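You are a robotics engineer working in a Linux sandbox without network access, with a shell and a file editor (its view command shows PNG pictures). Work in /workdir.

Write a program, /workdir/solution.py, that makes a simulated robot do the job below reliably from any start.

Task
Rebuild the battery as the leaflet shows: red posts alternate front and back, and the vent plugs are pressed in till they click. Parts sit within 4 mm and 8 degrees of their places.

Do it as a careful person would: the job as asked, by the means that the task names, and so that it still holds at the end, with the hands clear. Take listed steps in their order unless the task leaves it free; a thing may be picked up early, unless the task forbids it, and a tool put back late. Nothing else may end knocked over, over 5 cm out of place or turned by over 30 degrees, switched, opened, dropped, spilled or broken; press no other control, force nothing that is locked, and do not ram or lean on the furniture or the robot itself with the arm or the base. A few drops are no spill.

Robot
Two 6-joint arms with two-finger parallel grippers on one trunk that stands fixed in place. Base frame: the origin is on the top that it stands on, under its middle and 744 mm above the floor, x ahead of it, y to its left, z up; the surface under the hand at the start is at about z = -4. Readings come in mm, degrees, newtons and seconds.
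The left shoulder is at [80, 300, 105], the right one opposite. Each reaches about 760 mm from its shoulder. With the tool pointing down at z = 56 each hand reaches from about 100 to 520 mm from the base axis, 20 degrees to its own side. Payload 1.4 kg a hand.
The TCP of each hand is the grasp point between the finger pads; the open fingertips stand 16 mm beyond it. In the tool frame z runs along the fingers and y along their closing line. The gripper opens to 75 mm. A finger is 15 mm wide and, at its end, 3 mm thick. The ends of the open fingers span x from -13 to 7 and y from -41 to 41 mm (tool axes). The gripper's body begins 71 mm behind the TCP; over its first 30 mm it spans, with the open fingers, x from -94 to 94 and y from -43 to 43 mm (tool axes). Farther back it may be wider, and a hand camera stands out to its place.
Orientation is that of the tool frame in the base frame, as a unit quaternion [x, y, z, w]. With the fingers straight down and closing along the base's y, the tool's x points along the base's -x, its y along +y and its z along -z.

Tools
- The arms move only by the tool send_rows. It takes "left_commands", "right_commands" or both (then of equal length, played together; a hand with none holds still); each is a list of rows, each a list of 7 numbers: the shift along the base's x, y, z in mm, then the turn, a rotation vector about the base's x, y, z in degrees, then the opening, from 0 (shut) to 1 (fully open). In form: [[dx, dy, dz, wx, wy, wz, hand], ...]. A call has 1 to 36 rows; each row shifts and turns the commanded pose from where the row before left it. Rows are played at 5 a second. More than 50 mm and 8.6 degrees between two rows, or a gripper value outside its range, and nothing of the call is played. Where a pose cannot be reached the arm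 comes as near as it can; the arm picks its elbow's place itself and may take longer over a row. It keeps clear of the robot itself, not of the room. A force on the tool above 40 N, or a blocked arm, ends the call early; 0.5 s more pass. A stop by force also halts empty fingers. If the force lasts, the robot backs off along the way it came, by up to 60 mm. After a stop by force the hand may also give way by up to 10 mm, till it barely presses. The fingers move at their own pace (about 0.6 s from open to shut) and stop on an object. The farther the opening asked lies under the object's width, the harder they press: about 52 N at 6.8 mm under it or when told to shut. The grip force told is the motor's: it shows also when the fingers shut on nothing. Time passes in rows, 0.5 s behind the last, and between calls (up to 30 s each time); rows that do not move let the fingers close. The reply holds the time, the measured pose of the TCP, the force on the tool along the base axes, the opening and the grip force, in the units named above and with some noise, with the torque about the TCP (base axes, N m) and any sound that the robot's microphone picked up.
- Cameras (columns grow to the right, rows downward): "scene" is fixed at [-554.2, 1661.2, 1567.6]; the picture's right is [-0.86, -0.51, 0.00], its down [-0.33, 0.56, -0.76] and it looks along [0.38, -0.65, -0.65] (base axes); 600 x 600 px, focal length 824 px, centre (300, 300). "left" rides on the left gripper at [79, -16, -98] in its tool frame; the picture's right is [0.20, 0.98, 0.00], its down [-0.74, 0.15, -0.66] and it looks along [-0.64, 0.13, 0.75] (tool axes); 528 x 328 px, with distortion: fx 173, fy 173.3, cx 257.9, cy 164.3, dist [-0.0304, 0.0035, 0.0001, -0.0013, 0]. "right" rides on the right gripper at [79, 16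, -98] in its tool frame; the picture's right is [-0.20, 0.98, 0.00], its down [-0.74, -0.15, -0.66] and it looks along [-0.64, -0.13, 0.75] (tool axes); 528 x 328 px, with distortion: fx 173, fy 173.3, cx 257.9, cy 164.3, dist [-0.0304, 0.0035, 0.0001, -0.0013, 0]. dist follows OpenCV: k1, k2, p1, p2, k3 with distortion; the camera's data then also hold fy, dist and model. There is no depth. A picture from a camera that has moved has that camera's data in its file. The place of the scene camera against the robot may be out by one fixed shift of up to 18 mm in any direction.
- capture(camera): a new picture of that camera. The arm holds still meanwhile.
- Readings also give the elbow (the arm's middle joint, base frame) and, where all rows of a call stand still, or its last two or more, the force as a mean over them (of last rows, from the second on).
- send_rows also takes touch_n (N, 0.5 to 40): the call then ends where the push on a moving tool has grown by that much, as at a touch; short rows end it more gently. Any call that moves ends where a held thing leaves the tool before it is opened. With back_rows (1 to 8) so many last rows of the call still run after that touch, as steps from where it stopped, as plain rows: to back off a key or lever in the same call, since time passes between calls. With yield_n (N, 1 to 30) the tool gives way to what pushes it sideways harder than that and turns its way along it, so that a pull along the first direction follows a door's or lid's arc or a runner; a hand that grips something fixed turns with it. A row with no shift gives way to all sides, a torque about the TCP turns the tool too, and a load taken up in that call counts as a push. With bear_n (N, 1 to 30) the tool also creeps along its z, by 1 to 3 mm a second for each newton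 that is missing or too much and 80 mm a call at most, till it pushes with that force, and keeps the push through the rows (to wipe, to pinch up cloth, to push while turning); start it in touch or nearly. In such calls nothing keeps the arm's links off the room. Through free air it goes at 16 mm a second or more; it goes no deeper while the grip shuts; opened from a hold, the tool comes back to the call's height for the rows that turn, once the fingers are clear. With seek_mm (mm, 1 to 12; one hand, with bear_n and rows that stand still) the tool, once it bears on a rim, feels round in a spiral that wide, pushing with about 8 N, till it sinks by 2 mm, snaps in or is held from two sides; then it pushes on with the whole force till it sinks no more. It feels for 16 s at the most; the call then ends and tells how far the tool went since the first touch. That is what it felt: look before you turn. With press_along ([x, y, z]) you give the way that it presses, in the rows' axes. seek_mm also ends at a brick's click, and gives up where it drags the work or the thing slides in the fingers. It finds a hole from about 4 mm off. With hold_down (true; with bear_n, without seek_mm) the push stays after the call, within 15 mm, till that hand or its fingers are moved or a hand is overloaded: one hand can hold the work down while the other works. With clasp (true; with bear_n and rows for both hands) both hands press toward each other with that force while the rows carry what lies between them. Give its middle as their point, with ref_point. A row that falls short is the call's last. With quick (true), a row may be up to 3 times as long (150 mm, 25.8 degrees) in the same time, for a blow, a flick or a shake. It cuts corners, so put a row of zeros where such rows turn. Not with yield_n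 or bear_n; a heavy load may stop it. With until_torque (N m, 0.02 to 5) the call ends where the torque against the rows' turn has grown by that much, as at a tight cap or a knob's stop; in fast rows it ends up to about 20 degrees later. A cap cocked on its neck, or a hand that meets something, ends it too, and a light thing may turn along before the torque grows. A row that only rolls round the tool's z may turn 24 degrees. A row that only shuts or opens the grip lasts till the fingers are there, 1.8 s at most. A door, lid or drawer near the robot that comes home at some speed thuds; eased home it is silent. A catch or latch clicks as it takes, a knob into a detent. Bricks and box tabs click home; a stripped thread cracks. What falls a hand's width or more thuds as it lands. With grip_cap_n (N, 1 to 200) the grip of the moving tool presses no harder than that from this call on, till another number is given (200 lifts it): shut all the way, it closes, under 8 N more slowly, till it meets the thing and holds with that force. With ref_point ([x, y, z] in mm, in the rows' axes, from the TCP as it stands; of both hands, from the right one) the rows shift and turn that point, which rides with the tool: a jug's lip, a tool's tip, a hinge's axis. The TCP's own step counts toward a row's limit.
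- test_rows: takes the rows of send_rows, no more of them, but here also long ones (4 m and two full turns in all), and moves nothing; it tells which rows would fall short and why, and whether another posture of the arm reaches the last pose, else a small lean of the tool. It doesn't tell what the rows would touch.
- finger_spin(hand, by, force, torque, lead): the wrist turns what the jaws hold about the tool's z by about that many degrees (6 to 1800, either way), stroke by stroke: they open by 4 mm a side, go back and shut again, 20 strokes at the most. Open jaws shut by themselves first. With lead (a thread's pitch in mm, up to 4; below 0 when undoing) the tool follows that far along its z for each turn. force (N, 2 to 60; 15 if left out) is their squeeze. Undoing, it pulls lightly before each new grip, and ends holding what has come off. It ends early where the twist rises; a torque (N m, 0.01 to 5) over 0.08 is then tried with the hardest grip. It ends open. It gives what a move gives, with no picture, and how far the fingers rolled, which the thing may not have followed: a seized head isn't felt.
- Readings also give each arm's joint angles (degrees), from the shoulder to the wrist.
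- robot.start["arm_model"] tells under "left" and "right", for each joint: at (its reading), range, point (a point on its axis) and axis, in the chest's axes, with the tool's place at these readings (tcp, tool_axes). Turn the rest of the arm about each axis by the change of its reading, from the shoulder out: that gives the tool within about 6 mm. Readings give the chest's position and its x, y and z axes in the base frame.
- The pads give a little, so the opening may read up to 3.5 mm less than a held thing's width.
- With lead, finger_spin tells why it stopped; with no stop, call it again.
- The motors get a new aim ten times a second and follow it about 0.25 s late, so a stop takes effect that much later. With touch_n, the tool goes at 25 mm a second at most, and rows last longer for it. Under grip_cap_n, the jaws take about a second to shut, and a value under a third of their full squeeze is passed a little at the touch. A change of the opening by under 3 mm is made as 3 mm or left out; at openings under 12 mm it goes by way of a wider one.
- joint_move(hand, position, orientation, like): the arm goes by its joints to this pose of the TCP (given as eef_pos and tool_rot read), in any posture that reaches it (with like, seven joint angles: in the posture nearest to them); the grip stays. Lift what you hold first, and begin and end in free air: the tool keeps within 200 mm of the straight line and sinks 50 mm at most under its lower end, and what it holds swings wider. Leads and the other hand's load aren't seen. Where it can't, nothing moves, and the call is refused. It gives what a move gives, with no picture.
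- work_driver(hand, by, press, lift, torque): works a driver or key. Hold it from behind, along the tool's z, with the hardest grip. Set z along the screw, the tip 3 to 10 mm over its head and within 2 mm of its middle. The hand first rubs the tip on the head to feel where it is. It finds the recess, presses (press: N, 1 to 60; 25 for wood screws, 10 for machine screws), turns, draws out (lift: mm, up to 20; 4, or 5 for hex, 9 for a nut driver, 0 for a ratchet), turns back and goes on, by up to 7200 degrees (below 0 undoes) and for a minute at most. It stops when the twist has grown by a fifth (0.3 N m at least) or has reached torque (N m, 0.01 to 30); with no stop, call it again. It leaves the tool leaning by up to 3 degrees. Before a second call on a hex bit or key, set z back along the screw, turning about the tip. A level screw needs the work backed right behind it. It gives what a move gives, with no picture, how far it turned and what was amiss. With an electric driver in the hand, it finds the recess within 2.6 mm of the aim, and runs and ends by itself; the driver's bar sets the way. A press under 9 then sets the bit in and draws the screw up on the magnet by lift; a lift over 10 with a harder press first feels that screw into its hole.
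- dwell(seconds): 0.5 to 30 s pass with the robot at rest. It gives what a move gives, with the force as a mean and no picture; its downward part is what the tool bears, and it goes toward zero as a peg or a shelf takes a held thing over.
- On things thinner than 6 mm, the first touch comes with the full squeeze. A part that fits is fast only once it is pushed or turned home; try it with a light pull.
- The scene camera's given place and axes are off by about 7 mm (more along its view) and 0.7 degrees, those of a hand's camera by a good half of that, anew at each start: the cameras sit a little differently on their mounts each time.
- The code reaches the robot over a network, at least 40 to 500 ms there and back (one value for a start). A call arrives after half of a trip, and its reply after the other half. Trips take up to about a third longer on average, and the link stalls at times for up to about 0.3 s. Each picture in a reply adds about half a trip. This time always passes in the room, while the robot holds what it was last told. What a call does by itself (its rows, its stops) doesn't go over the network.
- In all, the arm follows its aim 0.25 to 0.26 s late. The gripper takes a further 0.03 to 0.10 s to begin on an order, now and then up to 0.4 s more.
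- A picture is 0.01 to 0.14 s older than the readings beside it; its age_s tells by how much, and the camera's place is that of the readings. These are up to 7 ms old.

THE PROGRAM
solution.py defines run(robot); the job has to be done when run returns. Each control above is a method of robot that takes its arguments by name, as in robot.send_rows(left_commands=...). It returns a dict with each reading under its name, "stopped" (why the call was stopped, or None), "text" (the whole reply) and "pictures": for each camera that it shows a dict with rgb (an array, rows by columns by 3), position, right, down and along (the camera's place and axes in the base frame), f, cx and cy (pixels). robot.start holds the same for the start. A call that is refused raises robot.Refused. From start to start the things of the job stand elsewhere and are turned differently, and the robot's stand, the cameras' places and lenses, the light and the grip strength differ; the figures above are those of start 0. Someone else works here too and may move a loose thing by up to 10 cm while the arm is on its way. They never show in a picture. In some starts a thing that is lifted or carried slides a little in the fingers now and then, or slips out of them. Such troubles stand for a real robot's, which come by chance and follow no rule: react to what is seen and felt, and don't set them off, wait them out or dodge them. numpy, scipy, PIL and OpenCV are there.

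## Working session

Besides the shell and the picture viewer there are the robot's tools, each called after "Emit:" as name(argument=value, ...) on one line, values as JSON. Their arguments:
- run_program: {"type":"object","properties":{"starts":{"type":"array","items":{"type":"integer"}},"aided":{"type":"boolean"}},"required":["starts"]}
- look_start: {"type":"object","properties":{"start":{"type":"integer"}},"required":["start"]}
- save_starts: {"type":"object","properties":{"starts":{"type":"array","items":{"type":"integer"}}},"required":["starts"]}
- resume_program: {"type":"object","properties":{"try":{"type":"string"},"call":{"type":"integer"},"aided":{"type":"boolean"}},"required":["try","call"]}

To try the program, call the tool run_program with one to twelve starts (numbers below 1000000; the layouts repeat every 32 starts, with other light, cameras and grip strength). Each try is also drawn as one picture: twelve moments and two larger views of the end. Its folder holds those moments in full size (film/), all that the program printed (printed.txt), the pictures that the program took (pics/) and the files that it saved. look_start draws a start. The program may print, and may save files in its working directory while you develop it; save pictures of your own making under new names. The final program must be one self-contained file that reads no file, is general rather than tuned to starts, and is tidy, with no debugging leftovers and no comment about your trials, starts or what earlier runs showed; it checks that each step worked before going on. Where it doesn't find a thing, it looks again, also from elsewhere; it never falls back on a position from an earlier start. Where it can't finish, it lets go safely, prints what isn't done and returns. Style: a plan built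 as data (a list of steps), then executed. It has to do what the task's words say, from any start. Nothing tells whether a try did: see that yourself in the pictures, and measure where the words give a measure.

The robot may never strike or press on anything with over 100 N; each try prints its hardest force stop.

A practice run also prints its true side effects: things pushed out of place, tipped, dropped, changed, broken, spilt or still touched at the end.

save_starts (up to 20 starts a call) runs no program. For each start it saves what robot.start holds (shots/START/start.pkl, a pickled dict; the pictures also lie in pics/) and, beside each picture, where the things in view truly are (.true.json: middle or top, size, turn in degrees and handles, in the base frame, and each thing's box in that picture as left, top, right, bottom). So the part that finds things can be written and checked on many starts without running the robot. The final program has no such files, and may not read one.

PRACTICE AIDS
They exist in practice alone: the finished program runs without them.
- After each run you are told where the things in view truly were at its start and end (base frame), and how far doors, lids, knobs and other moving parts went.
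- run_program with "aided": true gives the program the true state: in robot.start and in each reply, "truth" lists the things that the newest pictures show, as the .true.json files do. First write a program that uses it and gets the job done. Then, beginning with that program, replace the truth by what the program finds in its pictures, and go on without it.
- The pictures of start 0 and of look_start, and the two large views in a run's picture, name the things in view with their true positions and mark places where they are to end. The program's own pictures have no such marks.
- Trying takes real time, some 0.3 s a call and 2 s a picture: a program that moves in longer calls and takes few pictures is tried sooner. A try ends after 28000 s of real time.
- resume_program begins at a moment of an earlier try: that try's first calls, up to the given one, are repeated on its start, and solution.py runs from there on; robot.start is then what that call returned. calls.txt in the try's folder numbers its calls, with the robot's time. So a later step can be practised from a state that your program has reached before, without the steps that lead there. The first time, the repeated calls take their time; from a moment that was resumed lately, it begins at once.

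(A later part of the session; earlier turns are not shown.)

```bash
cd /workdir/dev; cat src/c_shapes.py src/d_arm.py
```

```text
# --------------------------------------------------------------------------------------------------
# Colours and the shapes of the parts
# --------------------------------------------------------------------------------------------------

GREEN, WOOD, YELLOW, RED, GREY, BLACK, WHITE, ANY = range(8)
BENCH_TINT = np.array([-0.23, 0.0, -0.17])


def ramp(value, low, high):
    return np.clip((value - low) / (high - low), 0.0, 1.0)


def bench_light(rgb):
    """Log colour that a grey as bright as the bench has in this picture; None if little bench shows."""
    logs = np.log(cv2.blur(rgb, (3, 3))[::3, ::3].astype(np.float32) + 6.0).reshape(-1, 3)
    red, blue = logs[:, 0] - logs[:, 1], logs[:, 2] - logs[:, 1]
    green = (red < -0.1) & (blue < -0.05) & (red + blue < -0.27) & (red + blue > -0.6) & (logs[:, 1] > 3.9)
    return np.median(logs[green], axis=0) - BENCH_TINT if green.sum() > 400 else None


def colour_classes(rgb, light):
    """How well colours (... x 3) fit each of the classes, from 0 to 1."""
    logs = np.log(rgb.astype(np.float32) + 6.0) - light.astype(np.float32)
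    level = logs[..., 1]
    red, blue = logs[..., 0] - level, logs[..., 2] - level
    lit = ramp(level, -1.9, -1.4)
    green = ramp(-red - 0.7 * blue, 0.13, 0.25) * ramp(-red, 0.06, 0.14) * ramp(blue, -0.5, -0.35) * lit
    yellow = ramp(-blue - 1.3 * np.maximum(red, 0.05), 0.2, 0.4) * lit
    reddish = ramp(red + 0.55 * np.minimum(blue, 0.0), 0.18, 0.42) * ramp(level + red, -1.5, -1.0)
    wood = ramp(red - blue, 0.28, 0.45) * ramp(red, 0.06, 0.16) * (1 - yellow) * (1 - reddish) * lit
    dull = (1 - green) * (1 - wood) * (1 - yellow) * (1 - reddish) * ramp(red - blue, -0.4, -0.22)
    grey = dull * ramp(blue, -0.2, -0.1)
    black, white = ramp(-level, 0.75, 1.15), ramp(level, 0.25, 0.45)
    return np.stack([green, wood, yellow, reddish, grey * ramp(level, -1.5, -1.0), dull * black,
                     dull * white * ramp(red - blue, 0.0, 0.05), dull * lit], -1)


class Shape:
    """A rigid thing made of boxes and round pieces, with the edges and colours that show in pictures."""

    def __init__(self, spacing):
        self.spacing = spacing
        self.solids = np.zeros((0, 12, 4))
        self.edges = np.zeros((0, 14))
        self.rounds = np.zeros((0, 5))
        self.skin = np.zeros((0, 7))
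        self.hulls, self.radius = [], 0.0

    def _steps(self, low, high, spacing=None):
        count = max(1, round(abs(high - low) / (spacing or self.spacing)))
        return low + (np.arange(count) + 0.5) * (high - low) / count

    def _add(self, table, *columns):
        count = max(len(np.atleast_2d(column)) for column in columns)
        rows = np.hstack([np.broadcast_to(c, (count, np.atleast_2d(c).shape[1])) for c in columns])
        setattr(self, table, np.vstack([getattr(self, table), rows]))

    def _spokes(self, radius):
        angles = self._steps(0.0, 2 * np.pi, min(self.spacing / radius, 0.6))
        return np.column_stack([np.cos(angles), np.sin(angles), 0 * angles])

    def line(self, start, end, face, beyond, colour, darker=0):
        """An edge of a face; darker is 1 where it is darker beyond the edge, -1 where it is lighter."""
        start, along = np.array(start, float), np.subtract(end, start)
        self._add("edges", start + self._steps(0.0, norm(along))[:, None] * unit(along), unit(along), face, beyond,
                  colour, darker)

    def circle(self, centre, radius, colour, face=UP, hole=False):
        spokes = self._spokes(radius)
        self._add("edges", centre + radius * spokes, np.cross(UP, spokes), face, -spokes if hole else spokes,
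                  colour, int(hole))
        if hole:
            self.skin = self.skin[norm(self.skin[:, :3] - centre) > radius + 0.5]

    def box(self, low, high, colours, edges=True):
        """A box; colours is one colour, or those of the faces across x, y and z."""
        ends, colours, axes = np.array([low, high], float), np.broadcast_to(colours, 3), np.eye(3)
        planes = np.column_stack([np.vstack([-axes, axes]), np.concatenate([-ends[0], ends[1]])])
        self.solids = np.vstack([self.solids, [np.tile(planes, (2, 1))]])
        self.hulls.append(np.stack(np.meshgrid(*ends.T), -1).reshape(-1, 3))
        for a, b, c in ((0, 1, 2), (1, 2, 0), (2, 0, 1)):
            for i in (0, 1):
                face = (2 * i - 1) * axes[a]
                u, v = np.meshgrid(*(self._steps(*ends[:, k], 1.5 * self.spacing) for k in (b, c)))
                self._add("skin", ends[i, a] * axes[a] + u.reshape(-1, 1) * axes[b] + v.reshape(-1, 1) * axes[c],
                          face, colours[a])
                for j in (0, 1) if edges else ():
                    corner = ends[i, a] * axes[a] + ends[j, b] * axes[b]
                    self.line(corner + ends[0, c] * axes[c], corner + ends[1, c] * axes[c], face,
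                              (2 * j - 1) * axes[b], max(colours[a], colours[b]))

    def round(self, x, y, low, high, radius, colour, top_radius=None, rims=(True, True)):
        """An upright cylinder or cone; rims tells whether its lower and upper rim show as edges."""
        top_radius = radius if top_radius is None else top_radius
        slope = (radius - top_radius) / (high - low)
        sides = unit(turn(2, np.arange(10) * 36.0)[..., 0] + slope * UP)
        planes = np.column_stack([sides, sides @ [x, y, low] + 0.97 * radius * norm(sides[:, :2])])
        self.solids = np.vstack([self.solids, [np.vstack([planes, [0, 0, -1, -low], [0, 0, 1, high]])]])
        spokes = self._spokes(radius)
        self.hulls.append(np.vstack([[x, y, low] + radius * spokes, [x, y, high] + top_radius * spokes]))
        for z in self._steps(low, high, 0.7 * self.spacing):
            self._add("rounds", [x, y, z], radius - slope * (z - low), colour)
        for z in self._steps(low, high):
            self._add("skin", [x, y, z] + (radius - slope * (z - low)) * spokes[::2], spokes[::2], colour)
        for z, size, face, shows in ((low, radius, -UP, rims[0]), (high, top_radius, UP, rims[1])):
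            self._add("skin", [x, y, z] + 0.8 * size * spokes[::2], face, colour)
            if shows:
                self.circle(np.array([x, y, z]), size, colour, face)

    def wedge(self, corners):
        """A solid with eight corners that only hides what is behind it."""
        self.solids = np.vstack([self.solids, [np.resize(ConvexHull(corners).equations * [1, 1, 1, -1], (12, 4))]])
        self.hulls.append(corners)
        self.radius = max(self.radius, norm(corners).max())

    def finish(self):
        """Drops the skin that lies inside the thing and notes its extent."""
        lifted = self.skin[:, :3] + 0.5 * self.skin[:, 3:6]
        self.skin = self.skin[self.distance(lifted) > 0.0]
        points = np.vstack([self.skin[:, :3], self.edges[:, :3]])
        self.low, self.high, self.radius = points.min(0), points.max(0), norm(points).max()
        return self

    def distance(self, points):
        """A lower bound of how far points (n x 3, in the thing's axes) lie outside it."""
        return (points @ self.solids[:, :, :3].transpose(0, 2, 1) - self.solids[:, None, :, 3]).max(2).min(0)

    def hides(self, eye, points):
        """Which points cannot be seen from the eye because of this thing (all in its own axes)."""
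        normals, offsets = self.solids[:, :, :3], self.solids[:, :, 3] - 0.4
        rate = (points - eye).astype(np.float32) @ normals.transpose(1, 2, 0).astype(np.float32)
        crossing = (offsets - normals @ eye).T[:, None, :].astype(np.float32) / np.where(rate == 0, 1e-9, rate)
        enter = np.where(rate < 0, crossing, 0.0).max(0)
        return (enter < np.minimum(np.where(rate >= 0, crossing, 1.0).min(0), 1.0)).any(1)

    def outline(self, eye):
        """Edge points that face the eye: places, tangents, outward directions, colours, darker flags."""
        edges, rounds = self.edges, self.rounds
        sight = unit(eye - edges[:, :3])
        first, second = np.sum(sight * edges[:, 6:9], 1), np.sum(sight * edges[:, 9:12], 1)
        outward = (first[:, None] * edges[:, 9:12] * (first > 0)[:, None]
                   + np.where(first > 0, 0.0, second)[:, None] * edges[:, 6:9])
        shown = (first > 0.08) | ((second > 0.08) & (edges[:, 13] == 0))
        flat = (eye - rounds[:, :3]) * [1, 1, 0]
        near = np.minimum(rounds[:, 3] / np.maximum(norm(flat), 1e-6), 1.0)[:, None]
        side = np.sqrt(1 - near ** 2) * np.cross(UP, unit(flat))
        spokes = np.vstack([near * unit(flat) + side, near * unit(flat) - side])
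        rounds = np.vstack([rounds, rounds])
        return (np.vstack([edges[shown, :3], rounds[:, :3] + rounds[:, 3:4] * spokes]),
                np.vstack([edges[shown, 3:6], np.broadcast_to(UP, spokes.shape)]),
                np.vstack([outward[shown], spokes]),
                np.concatenate([edges[shown, 12], rounds[:, 4]]).astype(int),
                np.concatenate([edges[shown, 13], np.zeros(len(rounds))]))



PITCH, POST_OFFSET, CASE_HEIGHT, PACK_DEPTH = 29.0, 25.0, 90.0, 29.5
CELLS = (np.arange(6) - 2.5) * PITCH


def pack_shape():
    """A plate pack standing on end, its red post toward +y."""
    shape = Shape(5.0)
    shape.box((-11.5, -36.5, -54.0), (11.5, 36.5, 15.0), (GREY, ANY, ANY), edges=False)
    shape.box((-10.3, -37.8, -54.8), (10.3, 37.8, 17.0), ANY)
    shape.spacing = 3.0
    for y, colour in ((POST_OFFSET, RED), (-POST_OFFSET, GREY)):
        shape.box((-11.4, y - 7.0, 15.5), (11.4, y + 7.0, 22.3), colour)
        shape.round(0.0, y, 22.3, 52.5, 4.45, GREY, rims=(colour == RED, False))
        shape.round(0.0, y, 52.5, 55.0, 4.45, colour, 2.7, rims=(colour == RED, True))
    return shape.finish()


def lid_shape():
    shape = Shape(6.0)
    shape.box((-93.0, -46.5, -12.0), (93.0, 46.5, 2.0), GREY)
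    for x in CELLS:
        shape.round(x, 0.0, 2.0, 12.0, 8.5, GREY)
        shape.circle(np.array([x, 0.0, 12.0]), 5.7, GREY, hole=True)
        for y in (-POST_OFFSET, POST_OFFSET):
            shape.circle(np.array([x, y, 2.0]), 5.8, GREY, hole=True)
    return shape.finish()


def link_shape():
    shape = Shape(2.5)
    shape.box((-9.0, -5.7, -5.2), (9.0, 5.7, 5.2), GREY, edges=False)
    for side in (-1.0, 1.0):
        shape.round(side * PITCH / 2, 0.0, -5.5, 5.5, 8.0, GREY)
        for face in (-1.0, 1.0):
            shape.line((-9.0, 5.7 * side, 5.2 * face), (9.0, 5.7 * side, 5.2 * face), face * UP, (0, side, 0), GREY)
            shape.circle(np.array([side * PITCH / 2, 0.0, 5.5 * face]), 5.35, GREY, face * UP, hole=True)
    return shape.finish()


def plug_shape():
    shape = Shape(2.0)
    shape.round(0.0, 0.0, -1.3, 9.7, 8.9, YELLOW)
    shape.round(0.0, 0.0, -8.0, -1.3, 5.7, YELLOW, rims=(False, False))
    shape.round(0.0, 0.0, -10.5, -8.0, 4.6, YELLOW, 5.7, rims=(True, False))
    return shape.finish()


def cover_shape():
    shape = Shape(2.0)
    shape.round(0.0, 0.0, -10.5, 10.5, 8.9, RED)
    shape.circle(np.array([0.0, 0.0, -10.5]), 5.3, RED, -UP, hole=True)
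    return shape.finish()


def case_shape():
    """The case, with its origin in the middle of its rim, cell 1 toward -x and the label toward -y."""
    shape = Shape(8.0)
    shape.box((-89.0, -43.0, -CASE_HEIGHT), (89.0, 43.0, 0.0), BLACK)
    for side in (-1.0, 1.0):
        for x in CELLS:
            shape.line((x + 13.0 * side, -39.0, 0.0), (x + 13.0 * side, 39.0, 0.0), UP, (-side, 0, 0), ANY, 1)
            shape.line((x - 13.0, 39.2 * side, 0.0), (x + 13.0, 39.2 * side, 0.0), UP, (0, -side, 0), ANY, 1)
        shape.line((52.0 * side, -43.0, -62.0), (52.0 * side, -43.0, -23.3), (0, -1, 0), (side, 0, 0), YELLOW, 1)
        height = -42.7 + 19.4 * side
        shape.line((-52.0, -43.0, height), (52.0, -43.0, height), (0, -1, 0), side * UP, YELLOW, 1)
    x, y, z = shape.skin[:, :3].T
    shape.skin[(np.abs(x) < 52.0) & (y < -42.0) & (np.abs(z + 42.7) < 19.4), 6] = YELLOW
    return shape.finish()


PACK, LID, LINK, PLUG, COVER, CASE = pack_shape(), lid_shape(), link_shape(), plug_shape(), cover_shape(), case_shape()


# --------------------------------------------------------------------------------------------------
# The arms
# --------------------------------------------------------------------------------------------------

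# Cross sections of a finger from its tip to its root: z, x of its back, x of its front, thickness.
FINGER = np.array([[14.0, -6.0, 6.5, 2.5], [-15.0, -35.0, 7.5, 7.0], [-39.0, -60.0, 7.5, 17.0],
                   [-54.0, -95.0, 7.5, 23.5], [-72.0, -95.0, 8.0, 23.5]])
LINK_RADIUS = 48.0
DEAD_BAND = np.array([0.35, 0.65, 0.55, 0.5, 0.45, 0.35])   # degrees by which friction holds a joint back
STIFFNESS = np.array([1.4, 1.8, 1.4, 0.17, 0.17, 0.17])     # N m for each degree that a joint lags


def gripper_shape(opening):
    """The gripper's body and fingers in tool axes, as far as they hide things."""
    shape = Shape(0.0)
    shape.wedge(np.array([(x, y, z) for x in (-95.0, 9.0) for y in (-50.0, 50.0) for z in (-67.0, -130.0)]))
    for side in (-1.0, 1.0):
        sections = [[(x, side * (opening / 2 + y), z) for x in (back, front) for y in (0.0, thickness)]
                    for z, back, front, thickness in FINGER]
        for near, far in zip(sections, sections[1:]):
            shape.wedge(np.array(near + far))
    return shape


def link_balls(hand, joints):
    """Centres of balls of LINK_RADIUS that cover the arm from its shoulder to its wrist."""
    points, axes, _ = arm_chain(hand, joints)
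    shoulder, elbow, knuckle, wrist = (points[..., k, None, :] for k in (1, 2, 3, 4))
    crook = elbow + 55.0 * unit(np.cross(knuckle - elbow, axes[..., 1, None, :]))
    shares = np.linspace(0.0, 1.0, 8)[:, None]
    return np.concatenate([shoulder + shares * (elbow - shoulder), crook + shares * (knuckle - crook),
                           (knuckle + wrist) / 2, wrist, wrist + 48.0 * axes[..., 4, None, :]], -2)


class Arm:
    """One arm with its camera. Paths are lists of the joint readings wanted, one for each row."""

    def __init__(self, robot, hand):
        self.robot, self.hand = robot, hand
        self.calibration = Calibration(hand, robot.start)
        self.opening, self.load, self.held, self.bias = FULL_OPENING, 0.0, np.eye(4), np.zeros(6)
        self.light = np.log([110.0, 110.0, 110.0])
        self.note(robot.start)
        self.aim, self.command, self.adrift = self.joints, forward(hand, self.joints), False

    def note(self, reply):
        hand = self.hand
        told = pose(Rotation.from_quat(reply[hand + "_tool_rot"]).as_matrix(), reply[hand + "_eef_pos"])
        self.joints, self.width = inverse(hand, told), reply[hand + "_grip_width"]
        self.clicked = "click" in reply.get("text", "").lower()
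        if reply.get("stopped"):
            self.aim, self.command, self.adrift = self.joints, told, True

    def tool_at(self, joints):
        return self.calibration.true_tool(joints, self.load)

    @property
    def tool(self):
        return self.tool_at(self.joints)

    @property
    def target(self):
        return self.tool_at(self.aim)

    def joints_for(self, tool):
        return self.calibration.reading_for(tool, self.load)

    def leaning(self, joints, newtons):
        """How far beyond these readings the soft joints must be sent to push the held part up so hard."""
        points, axes, tool = arm_chain(self.hand, joints)
        return 0.001 * newtons * np.cross(axes, apply(tool, self.held[None, :3, 3]) - points)[..., 2] / STIFFNESS

    def rows_along(self, path):
        sent = np.clip(path + self.bias + self.leaning(path, 9.81 * self.load), JOINT_LOW - 2.0, JOINT_HIGH + 2.0)
        commands = forward(self.hand, sent)
        steps = difference(commands, np.concatenate([[self.command], commands[:-1]]))
        pieces = np.maximum(norm(steps[:, :3]) / 49.0, norm(steps[:, 3:]) / 8.4).astype(int) + 1
        self.aim, self.command = path[-1], commands[-1]
        return np.repeat(steps / pieces[:, None], pieces, 0)

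    def play(self, path):
        return play_together({self: np.asarray(path)})

    def line(self, tool, stride):
        """The path straight to a pose, as far as the arm reaches, in steps of at most stride mm."""
        step = difference(tool, self.target)
        count = int(max(norm(step[:3]), 4.0 * norm(step[3:])) / stride) + 1
        path = np.vstack([self.aim, self.joints_for(nudged(self.target, np.outer(np.arange(1, count + 1) / count, step)))])
        path = path[np.logical_and.accumulate(np.abs(np.diff(path, axis=0, prepend=path[:1])).max(1) < 30.0)]
        return path[1:] if len(path) > 1 else path

    def creep(self, tool, stride):
        """Goes straight to a pose while a tremor keeps the joints' friction from bending the way."""
        path = self.line(tool, stride)
        sizes = np.append(np.ones(len(path)), [1.0, 0.9, 0.7, 0.5, 0.0])
        return self.play(np.vstack([path, [path[-1]] * 5]) + tremor(sizes))

    def settle(self, tool, tolerance):
        """Comes to rest at a pose in free air: a fading tremor, and what is still missed goes into the bias."""
        path = self.line(tool, 25.0)
        for gain in (0.7, 0.5, 0.4):
            self.play(np.vstack([path, path[-1] + tremor([2.0, 1.7, 1.4, 1.1, 0.85, 0.6, 0.0])]))
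            path, miss = path[-1:], difference(self.target, self.tool)
            trace('   settle', miss, self.aim - self.joints)  #DEV
            if max(norm(miss[:3] * [1, 1, 0.6]), 0.8 * norm(miss[3:])) < tolerance:
                break
            self.bias = np.clip(self.bias + gain * (self.aim - self.joints), -2.0, 2.0)

    def grip(self, opening):
        self.opening = opening
        self.play([self.aim] * 2)

    def regain_command(self):
        """After a stop the robot's own aim is unknown; a move to a full pose sets it anew."""
        if self.adrift:
            self.adrift, self.aim, self.command = False, self.joints, forward(self.hand, self.joints)
            self.note(self.robot.joint_move(hand=self.hand, position=self.command[:3, 3].tolist(),
                                            orientation=Rotation.from_matrix(self.command[:3, :3]).as_quat().tolist()))


def tremor(sizes):
    """Joint offsets that alternate from row to row, in units of the play that friction leaves."""
    return np.outer((-1.0) ** np.arange(len(sizes), 0, -1) * sizes, DEAD_BAND * [1, 1, -1, 1, 1, 1])


def play_together(paths):
    """Takes the arms along their paths; tells whether that went without a stop."""
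    robot, steps = next(iter(paths)).robot, {arm: arm.rows_along(path) for arm, path in paths.items()}
    rows = {arm: np.zeros((max(map(len, steps.values())), 7)) for arm in paths}
    for arm, table in rows.items():
        table[:len(steps[arm]), :6], table[:, 6] = steps[arm], min(arm.opening / FULL_OPENING, 1.0)
    for first in range(0, len(table), 36):
        reply = robot.send_rows(**{arm.hand + "_commands": table[first:first + 36].tolist() for arm, table in rows.items()})
        for arm in paths:
            arm.note(reply)
        if reply["stopped"]:
            trace('STOP', reply["stopped"])  #DEV
            return False
    return True


def joint_line(start, end, stride=40.0):
    """Joint readings from start (left out) to end, in steps of at most stride mm at the tool."""
    shares = np.linspace(0.0, 1.0, 41)
    tools = forward("left", start + shares[:, None] * (end - start))
    steps = difference(tools[1:], tools[:-1])
    way = np.cumsum(np.append(0.0, np.maximum(norm(steps[:, :3]), 5.8 * norm(steps[:, 3:])) + 1e-6))
    marks = np.linspace(0.0, way[-1], int(way[-1] / stride) + 2)[1:]
    return start + np.interp(marks, way, shares)[:, None] * (end - start)


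def mask_robot(view, tool, opening, balls):
    """Marks the pixels of the view that its own gripper, or an arm's balls, may cover."""
    height, width = view.clear.shape
    rays = view.rays(np.mgrid[1.5:width:4, 1.5:height:4].T.reshape(-1, 2))
    centres = balls - view.pose[:3, 3]
    covered = (rays @ centres.T > np.sqrt(np.maximum(norm(centres) ** 2 - LINK_RADIUS ** 2, 1.0))).any(1)
    covered = cv2.resize(covered.reshape(-1, len(range(2, width, 4))).astype(np.uint8), (width, height))
    for corners in gripper_shape(opening).hulls:
        cv2.fillConvexPoly(covered, cv2.convexHull(np.round(view.project(apply(tool, corners))).astype(np.int32)), 1)
    view.clear = 1 - cv2.dilate(covered, np.ones((5, 5)))
```

```bash
cd /workdir/dev; cat src/e_fit.py src/f_scene.py
```

```text
# --------------------------------------------------------------------------------------------------
# Fitting shapes to pictures
# --------------------------------------------------------------------------------------------------


@dataclass(eq=False)
class Thing:
    shape: Shape
    pose: np.ndarray
    score: float = 0.0
    tries: int = 0

    @property
    def place(self):
        return self.pose[:3, 3]


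def in_sight(view, points, things):
    """Which points (base frame) show in the view, given the things that may stand in the way."""
    eye = view.pose[:3, 3]
    shown = sample(view.clear, view.project(points), cv2.INTER_NEAREST) > 0
    sight, depth = unit(points - eye), norm(points - eye)
    for thing in things:
        centre = thing.place - eye
        along = np.clip(sight @ centre, 0.0, depth)
        near = np.flatnonzero(shown & (norm(sight * along[:, None] - centre) < thing.shape.radius + 1.0))
        if len(near):
            local = apply(inv(thing.pose), np.vstack([eye, points[near]]))
            shown[near] = ~thing.shape.hides(local[0], local[1:])
    return shown


def silhouette(view, things):
    """The pixels that the things cover."""
    covered = np.zeros_like(view.clear)
    for thing in things:
        for corners in thing.shape.hulls:
            corners = apply(thing.pose, corners)
            if ((corners - view.pose[:3, 3]) @ view.pose[:3, 2]).min() > 5.0:
                cv2.fillConvexPoly(covered, cv2.convexHull(np.round(view.project(corners)).astype(np.int32)), 1)
    return cv2.dilate(covered, np.ones((3, 3)))


def edge_clues(view, thing, others, spread, limit):
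    """For the thing's visible edge points: how they move across the edge (px) with its pose, and the
    offsets and strengths of the likeliest edges that the picture shows near each."""
    points, tangents, outward, colours, darker = thing.shape.outline(apply(inv(thing.pose), [view.pose[:3, 3]])[0])
    rot = thing.pose[:3, :3]
    points = apply(thing.pose, points)
    pick = np.flatnonzero(in_sight(view, points, [thing, *others]))
    pick = pick[np.unique(np.linspace(0, len(pick) - 1, min(limit, len(pick))).astype(int))]
    if len(pick) < 4:
        return None
    points, colours, darker = points[pick], colours[pick], darker[pick]
    steps = np.stack([0 * points, tangents[pick] @ rot.T, unit(outward[pick]) @ rot.T, *(0 * points + a for a in np.eye(3))])
    moved = view.project(points + 0.1 * steps)
    pixels, moved = moved[0], 10.0 * (moved[1:] - moved[0])
    along = unit(moved[0])
    across = along[:, ::-1] * [1, -1]
    across *= np.where(np.sum(across * moved[1], 1) < 0, -1, 1)[:, None]
    by_shift = np.sum(moved[2:] * across, 2).T
    slopes = np.hstack([by_shift, np.radians(np.cross(points - thing.place, by_shift))])

    reaches = np.clip(2.5 * norm(slopes @ spread), 2.0, 24.0) + 2.0
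    reach = np.percentile(reaches, 95)
    pitch = 0.5 if reach < 9.0 else 1.0
    offsets = np.arange(-round(reach / pitch), round(reach / pitch) + 1) * pitch
    lines = pixels[:, None] + offsets[:, None] * across[:, None]
    profile = np.mean([sample(view.rgb, lines + side * along[:, None]) for side in (-0.8, 0.0, 0.8)], 0, np.float32)
    change = ndimage.gaussian_filter1d(profile, 0.55 / pitch, axis=1, order=1, mode="nearest") / pitch
    lighter = change.mean(2)
    steepness = np.sqrt(lighter ** 2 + 1.5 * np.sum((change - lighter[..., None]) ** 2, 2))
    before, here, after = steepness[:, :-2], steepness[:, 1:-1], steepness[:, 2:]
    peak = (here > before) & (here >= after) & (sample(view.clear, lines[:, 1:-1], cv2.INTER_NEAREST) > 0)
    row, column = np.nonzero(peak)
    inside = profile[row, np.maximum(column + 1 - round(1.5 / pitch), 0)]
    match = colour_classes(inside, view.light)[np.arange(len(row)), colours[row]]
    contrast = (here[peak] / (1.5 + 0.03 * profile[row, column + 1].mean(1))) ** 2
    strength = np.zeros_like(here)
    strength[peak] = (contrast / (1.0 + contrast) * (0.25 + 0.75 * match)
                      * np.where(darker[row] * lighter[row, column + 1] > 0, 0.3, 1.0))
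    places = offsets[1:-1] + pitch * np.clip(0.5 * (before - after) / np.minimum(before + after - 2 * here, -1e-6), -1, 1)
    best = np.argsort(-strength / (1.0 + 0.6 * (places / reaches[:, None]) ** 2), axis=1)[:, :5]
    weight = np.minimum(norm(moved[0]) / norm(by_shift), 1.0)
    return slopes, np.take_along_axis(places, best, 1), np.take_along_axis(strength, best, 1), weight


def fit(thing, views, spread, others=(), limit=450):
    """The thing moved to where its edges best meet those in the views, with the share that does as score.

    spread holds the standard deviations of its pose: six in base axes, or the columns of a matrix."""
    spread = np.diag(spread) if np.ndim(spread) == 1 else spread
    found, state = Thing(thing.shape, thing.pose), np.zeros(spread.shape[1])
    chance = np.random.default_rng(0)
    for share, draws in ((1.0, 500), (0.3, 100), (0.0, 1)):
        clues = [edge_clues(view, found, others, share * spread, max(60, limit // len(views))) for view in views]
        if not any(clues):
            return Thing(thing.shape, thing.pose)
        slopes, places, strengths, weights = (np.concatenate(c).astype(np.float32) for c in zip(*filter(None, clues)))
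        slopes = slopes @ spread.astype(np.float32)
        places, strengths = (places + (slopes @ state)[:, None]).T[:, None].astype(np.float32), strengths.T[:, None]
        weights *= min(1.0, 60.0 / weights.sum())

        def agreement(states, blur):
            misses = places - (states @ slopes.T).astype(np.float32)
            return strengths * np.exp(np.maximum(-0.5 * (misses / np.float32(blur)) ** 2, -30.0))

        def merit(states, blur):
            return agreement(states, blur).max(0) @ weights - 0.3 * np.sum(states ** 2, 1)

        blur = float(np.clip(0.45 * share * np.median(norm(slopes)), 0.8, 3.0))
        states = state + share * chance.normal(size=(draws, len(state))) * np.linspace(0, 1.7, draws)[:, None] ** 0.5
        states = states[np.argsort(-merit(states, blur))[:10]]
        for blur in np.geomspace(blur, 0.6, 9):
            votes = agreement(states, blur)
            aims = np.sum(votes ** 2 * places, 0) / (np.sum(votes ** 2, 0) + 1e-12)
            pulls = (votes.max(0) * weights / blur ** 2)[:, None, :] * slopes.T
            states = np.linalg.solve(pulls @ slopes + 0.6 * np.eye(len(state)), pulls @ aims[..., None])[..., 0]
        state = states[np.argmax(merit(states, 0.8))]
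        found = Thing(thing.shape, nudged(thing.pose, spread @ state),
                      float(agreement(state[None], 0.9).max(0)[0] @ weights / weights.sum()))
    return found


def search(thing, views, spread, others=(), good=0.62, starts=8):
    """Like fit, but tried again from poses round about until the score is good, and polished."""
    spread = np.diag(spread) if np.ndim(spread) == 1 else spread
    best, chance = fit(thing, views, spread, others), np.random.default_rng(1)
    for k in range(starts):
        if best.score < good:
            start = nudged(thing.pose, spread @ chance.normal(size=spread.shape[1]) * (0.6 + 0.15 * k))
            best = max(best, fit(Thing(thing.shape, start), views, spread, others), key=lambda each: each.score)
    return max(best, fit(best, views, 0.5 * spread, others), key=lambda each: each.score - 0.03 * (each is best))


def colour_match(thing, views, others=()):
    """The share of the thing's visible skin that has the right colour, each colour weighing alike."""
    skin = thing.shape.skin
    points, normals = apply(thing.pose, skin[:, :3]), skin[:, 3:6] @ thing.pose[:3, :3].T
    colours, right, seen = skin[:, 6].astype(int), np.zeros(8), np.zeros(8)
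    for view in views:
        facing = np.sum(unit(view.pose[:3, 3] - points) * normals, 1)
        pick = np.flatnonzero(facing > 0.15)
        pick = pick[in_sight(view, points[pick], [thing, *others])]
        classes = colour_classes(sample(view.rgb, view.project(points[pick])), view.light)
        right += np.bincount(colours[pick], facing[pick] * classes[np.arange(len(pick)), colours[pick]], 8)
        seen += np.bincount(colours[pick], facing[pick], 8)
    return float(np.sum(right / np.sqrt(seen + 1e-6)) / max(np.sqrt(seen).sum(), 1.0))



# --------------------------------------------------------------------------------------------------
# Finding the parts and the obstacles
# --------------------------------------------------------------------------------------------------


class Votes:
    """For each small cube of space over an area: the share of the views that show each colour there."""

    CELL, REACH = 3.0, 450.0

    def __init__(self, views, area, top, known=()):
        self.corner = np.append(area[0], self.CELL / 2)
        self.size = np.append(np.ceil((area[1] - area[0]) / self.CELL), top / self.CELL).astype(int)
        packed = np.zeros(self.size[::-1], np.uint64)
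        for view in views[-85:]:
            self._add(view, view.clear & ~silhouette(view, known), packed)
        self.percent = packed[..., None].view(np.uint8)
        self.seen = self.percent[..., ANY] // 3
        for layer in self.percent:
            layer[:] = 100.0 * layer / np.maximum(layer[..., ANY:], 9)
            layer[..., ANY] -= np.minimum(layer[..., GREEN] + layer[..., WOOD], layer[..., ANY])
        self.places = np.mgrid[:self.size[0], :self.size[1]].T * self.CELL + area[0]
        bare = ndimage.binary_opening(self.percent[1, ..., GREEN] + self.percent[1, ..., WOOD] > 55, iterations=2)
        in_reach = np.min([norm(self.places - arm_base(hand)[:2]) for hand in SIDE], 0) < 780.0
        self.worth_a_look = (ndimage.distance_transform_edt(~bare) * self.CELL < 90.0) & in_reach

    def _add(self, view, clear, packed):
        """Adds up to three votes a colour; the eight counts of a cube are the bytes of one number."""
        height, width = view.clear.shape
        lens = np.array([[view.focal[0], 0, width / 2 + 12], [0, view.focal[1], height / 2], [0, 0, 1]])
        camera = lens @ inv(view.pose)[:3]
        u, v = np.meshgrid(np.arange(width + 24.0), np.arange(height))
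        rays = np.stack([u, v, 1 + 0 * u], -1) @ inv(camera[:, :3]).T
        pixels = view.project(view.pose[:3, 3] + rays).astype(np.float32)
        classes = colour_classes(cv2.remap(view.rgb, pixels, None, cv2.INTER_LINEAR), view.light)
        classes[..., GREY] *= 1.0 - np.maximum(classes[..., WHITE], 0.6 * classes[..., BLACK])
        classes[..., ANY] = 1.0
        usable = cv2.remap(clear, pixels, None, cv2.INTER_NEAREST) * (rays[..., 2] < -0.1)
        ballots = np.ascontiguousarray((3 * classes + 0.5).astype(np.uint8) * usable[..., None]).view(np.float64)
        low, high = (np.clip(self.index(view.pose[:3, 3] + way), 0, self.size) for way in (-self.REACH, self.REACH))
        for level in range(min(self.size[2], self.index(view.pose[:3, 3])[2] - 5) if (high > low).all() else 0):
            origin = np.append(self.corner + self.CELL * np.array([low[0], low[1], level]), 1.0)
            packed[level, low[1]:high[1], low[0]:high[0]] += cv2.warpPerspective(
                ballots, np.column_stack([self.CELL * camera[:, :2], camera @ origin]), (high - low)[:2].tolist(),
                flags=cv2.INTER_NEAREST | cv2.WARP_INVERSE_MAP).view(np.uint64)

    def index(self, points):
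        return np.round((points - self.corner) / self.CELL).astype(int)

    def cubes(self, points):
        return np.clip(self.index(points), 0, self.size - 1) @ self.percent.strides[2::-1]

    def blobs(self, colour, width, top, least):
        """Places, clearest first, where a patch of the colour about so wide stands out below the top."""
        cells = 2 * round(width / self.CELL / 2) - 1
        share = self.percent[:round(top / self.CELL), :, :, colour].astype(np.int16)
        contrast = np.array([cv2.blur(layer, (cells, cells)) - cv2.blur(layer, (3 * cells + 4,) * 2) for layer in 10 * share])
        contrast = ndimage.uniform_filter1d(contrast, 3, axis=0)
        peaks = (contrast == ndimage.maximum_filter(contrast, (9, cells + 2, cells + 2))) & (contrast > 1000 * least)
        peaks &= self.worth_a_look
        found = []
        for place in (np.argwhere(peaks)[:, ::-1] * self.CELL + self.corner)[np.argsort(-contrast[peaks])]:
            if all(norm(place - other) > 0.8 * width for other in found):
                found.append(place)
        return found

    def likeness(self, shape, poses, probes):
        """How well, at each pose, the colours end where the shape's skin is."""
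        colours = np.where(probes[:, 6] == BLACK, ANY, probes[:, 6]).astype(int)
        points, normals = apply(poses, probes[:, :3]), probes[:, 3:6] @ poses[:, :3, :3].transpose(0, 2, 1)
        weights = ramp(normals[..., 2], -0.7, -0.3) / np.bincount(colours)[colours] ** 0.8
        inside, outside = self.cubes(points - 1.5 * normals), self.cubes(points + 5.0 * normals)
        percent = self.percent.ravel()
        contrast = 0.01 * percent[inside + colours] - 0.003 * percent[outside + colours] - 0.004 * percent[outside + ANY]
        lowest = points[..., 2].min(1)
        return np.sum(contrast * weights, 1) / weights.sum(1) - 0.03 * np.maximum(np.abs(lowest - 9.0) - 10.0, 0.0)


@dataclass(frozen=True)
class Kind:
    """A kind of part: a mark by which it is spotted, and the ways in which it can rest."""
    name: str
    count: int
    colour: int
    mark: tuple
    mark_width: float
    mark_top: float
    rests: tuple
    lean: float


STANDING, ON_FACE, ON_SIDE = (np.eye(3),), tuple(turn(1, [90.0, -90.0])), tuple(turn(0, [90.0, -90.0]))
ANY_WAY_UP = tuple(turn(0, [0.0, 180.0, 90.0, 50.0, 135.0]))
KINDS = {
    CASE: Kind("case", 1, BLACK, (0.0, 0.0, 0.0), 70.0, 100.0, STANDING, 0.0),
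    LID: Kind("lid", 1, GREY, (0.0, 0.0, -3.0), 70.0, 45.0, STANDING, 5.0),
    PACK: Kind("plate pack", 6, RED, (0.0, POST_OFFSET, 19.0), 12.0, 105.0, STANDING + ON_FACE + ON_SIDE, 12.0),
    PLUG: Kind("vent plug", 6, YELLOW, (0.0, 0.0, 3.0), 14.0, 60.0, ANY_WAY_UP, 6.0),
    COVER: Kind("plus cover", 1, RED, (0.0, 0.0, 0.0), 14.0, 60.0, ANY_WAY_UP, 6.0),
    LINK: Kind("link", 5, GREY, (0.0, 0.0, 0.0), 12.0, 30.0, STANDING + ON_SIDE[:1], 4.0),
}


def likely_poses(votes, shape, mark_place):
    """For each way of resting, the pose with its mark near this place that suits the votes best."""
    kind, chance = KINDS[shape], np.random.default_rng(0)
    rarity = np.bincount(shape.skin[:, 6].astype(int))[shape.skin[:, 6].astype(int)] ** -0.6
    probes = shape.skin[chance.choice(len(rarity), min(len(rarity), 130), False, rarity / rarity.sum())]
    spread = np.array([0.3 * kind.mark_width] * 2 + [4.0, kind.lean, kind.lean, 12.0])
    if shape is CASE:
        spread[2], mark_place = 0.0, np.append(mark_place[:2], CASE_HEIGHT)
    found = []
    for rest in kind.rests:
        marks = pose(turn(2, np.arange(0.0, 360.0, 10.0)) @ rest, mark_place)
        for scale in (1.0, 1.0, 0.7, 0.45, 0.25, 0.12):
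            marks = np.vstack([marks, nudged(marks[np.arange(100) % len(marks)], scale * spread * chance.normal(size=(100, 6)))])
            poses = marks @ shift(*-np.array(kind.mark))
            scores = votes.likeness(shape, poses, probes)
            marks = marks[np.argsort(-scores)[:round(10 * scale)]]
            if scores.max() < 0.15 and shape is not CASE:
                break
        found.append(Thing(shape, poses[np.argmax(scores)], scores.max()))
    return found


def nearest_views(views, place, count, things=()):
    """The nearest views that show the place, from as different directions as may be."""
    views = [view for view in views if in_sight(view, place[None], things)[0]]
    sights = np.array([view.pose[:3, 3] - place for view in views]).reshape(-1, 3)
    cost, chosen = norm(sights), []
    for _ in range(min(count, len(views))):
        best = np.argmin(cost)
        chosen.append(views[best])
        cost = cost + 150.0 * ramp(-angle_between(unit(sights), unit(sights[best])), -25.0, 0.0)
        cost[best] = np.inf
    return chosen


def refined(thing, views, others, doubt=1.0):
    """The thing fitted to the views, coarsely and then finely, and scored by its edges and colours."""
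    lean = KINDS[thing.shape].lean
    spread = np.array([3.0, 3.0, 3.0 + 0.04 * thing.shape.radius, 0.6 * lean, 0.6 * lean, 6.0])
    if thing.shape is CASE:
        spread[2:5] = 0.01
    for share in (doubt, 0.5):
        thing = fit(thing, views, share * spread, others)
    sunk = -apply(thing.pose, thing.shape.skin[:, :3])[:, 2].min()
    thing.score *= min(1.0, 0.3 + colour_match(thing, views, others)) * (1.0 - 0.3 * ramp(sunk, 1.5, 6.0))
    return thing


def overlap(a, b):
    """Whether one thing's middle lies in the other."""
    return any(one.shape.distance(apply(inv(one.pose), [other.place]))[0] < 4.0 for one, other in ((a, b), (b, a)))


def find_parts(votes, views, shape, count, known):
    """Up to count parts of this shape that the views show, the surest first, apart from the known things."""
    kind = KINDS[shape]
    guesses = [likely_poses(votes, shape, place) for place in votes.blobs(kind.colour, kind.mark_width, kind.mark_top, 0.2)[:120]]
    guesses = sorted((guess for each in guesses for guess in each if guess.score > max(g.score for g in each) - 0.15),
                     key=lambda guess: -guess.score)
    tried, found, spots = [], [], 0
    for guess in guesses:
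        alike = [other for other in tried if norm(other.place - guess.place) < 0.6 * shape.radius]
        if len(alike) >= 5 or (not alike and spots >= count + 4) or any(overlap(guess, other) for other in known):
            continue
        spots += not alike
        tried.append(guess)
        found.append(refined(guess, nearest_views(views, guess.place, 8, known), known))
        found[-1].lk = guess.score
    kept = []
    for thing in sorted(found, key=lambda thing: -thing.score):
        if thing.score > 0.3 and not any(overlap(thing, other) for other in known + kept):
            kept.append(thing)
    return kept[:count + 2]


def wall_behind(votes):
    """The direction in which the wall lies, and how far off: the bench's far edge."""
    bench = ndimage.binary_opening(votes.percent[0, ..., GREEN] > 55, iterations=3)
    edge = votes.places[bench & ~np.roll(bench, -1, 1)]
    ways = turn(2, np.arange(-25.0, 25.1, 0.25))[:, :2, 0]
    counts = np.array([np.histogram(edge @ way, np.arange(640.0, 820.0, 2.0))[0] for way in ways], float)
    best, step = np.unravel_index(np.argmax(ndimage.gaussian_filter1d(counts, 1.0)), counts.shape)
    return ways[best], 642.0 + 2.0 * step


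def leaflet_heights(votes):
    """The height of the wall and of the leaflets that lean back before it, at each of the votes' places."""
    backward, far = wall_behind(votes)
    axes = np.array([backward, [-backward[1], backward[0]]])
    first = np.array([far - 264.0, -1200.0])
    grid = np.moveaxis(np.mgrid[:100, :800], 0, -1) * votes.CELL + first
    bare = np.uint8(votes.percent[0, ..., GREEN] + votes.percent[0, ..., WOOD] > 25)
    cubes = (grid @ axes - votes.corner[:2]) / votes.CELL
    solid = 1 - sample(cv2.medianBlur(bare, 3), cubes, cv2.INTER_NEAREST)
    solid[:22] &= sample(votes.seen[0], cubes[:22], cv2.INTER_NEAREST) >= 2
    solid[32:] = ndimage.binary_closing(solid[45:80].mean(0) > 0.7, np.ones(9))
    solid = cv2.morphologyEx(cv2.morphologyEx(solid, cv2.MORPH_OPEN, np.ones((3, 9))), cv2.MORPH_CLOSE, np.ones((25, 1)))
    solid = cv2.morphologyEx(solid, cv2.MORPH_OPEN, np.ones((41, 41)))
    heights = np.float32(np.minimum(2.2 * votes.CELL * np.cumsum(solid, 0), 290.0))
    local = (votes.places @ axes.T - first) / votes.CELL
    return np.where(votes.places @ backward > far + 5.0, 999.0, sample(heights, local[..., ::-1], cv2.INTER_NEAREST))


def obstacle_heights(votes):
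    """The height of everything but the known parts, at each of the votes' places."""
    heights, rising = np.zeros(votes.places.shape[:2], np.float32), True
    for level, (percent, seen) in enumerate(zip(votes.percent, votes.seen)):
        bare = 0.01 * percent[..., GREEN] + 0.01 * percent[..., WOOD] * (level > 1)
        rising = rising & (bare * seen < np.maximum(1.4, 0.22 * seen)) & (seen >= 2)
        heights += votes.CELL * rising
    heights, leaflets = ndimage.grey_opening(heights, (2, 2)), leaflet_heights(votes)
    heights[ndimage.binary_dilation(leaflets > 0)] = 0.0
    heights[(votes.places[..., 0] < 60.0) & (norm(votes.places) > 60.0)] = 0.0
    # Seen from above, a small flat thing looks like a mound: it is only as high as it is near its rim.
    labels = ndimage.label(heights > 12.0)[0]
    rim = ndimage.distance_transform_cdt(labels > 0) == 3
    for thing in (labels == label for label in np.unique(labels[rim])):
        if thing.sum() < 1500 and votes.percent[2, ..., RED][thing].mean() < 25:
            heights[thing] = np.minimum(heights[thing], np.percentile(heights[rim & thing], 25))
    wood = ndimage.binary_opening((votes.percent[2, ..., WOOD] > 60) & (leaflets == 0))
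    pieces = ndimage.label(wood)[0]
    heights[wood & (np.bincount(pieces.ravel())[pieces] < 150)] = 13.0
    for hand in SIDE:
        plate = np.abs(votes.places - arm_base(hand)[:2]) < [48.0, 114.0]
        heights[plate.all(-1) & (votes.percent[0, ..., GREEN] < 30)] = 20.0
        heights[norm(votes.places - arm_base(hand)[:2]) < 36.0] = 75.0
    heights[norm(votes.places - [-12.0, 0.0]) < 36.0] = 999.0
    return np.maximum(heights, leaflets)
```

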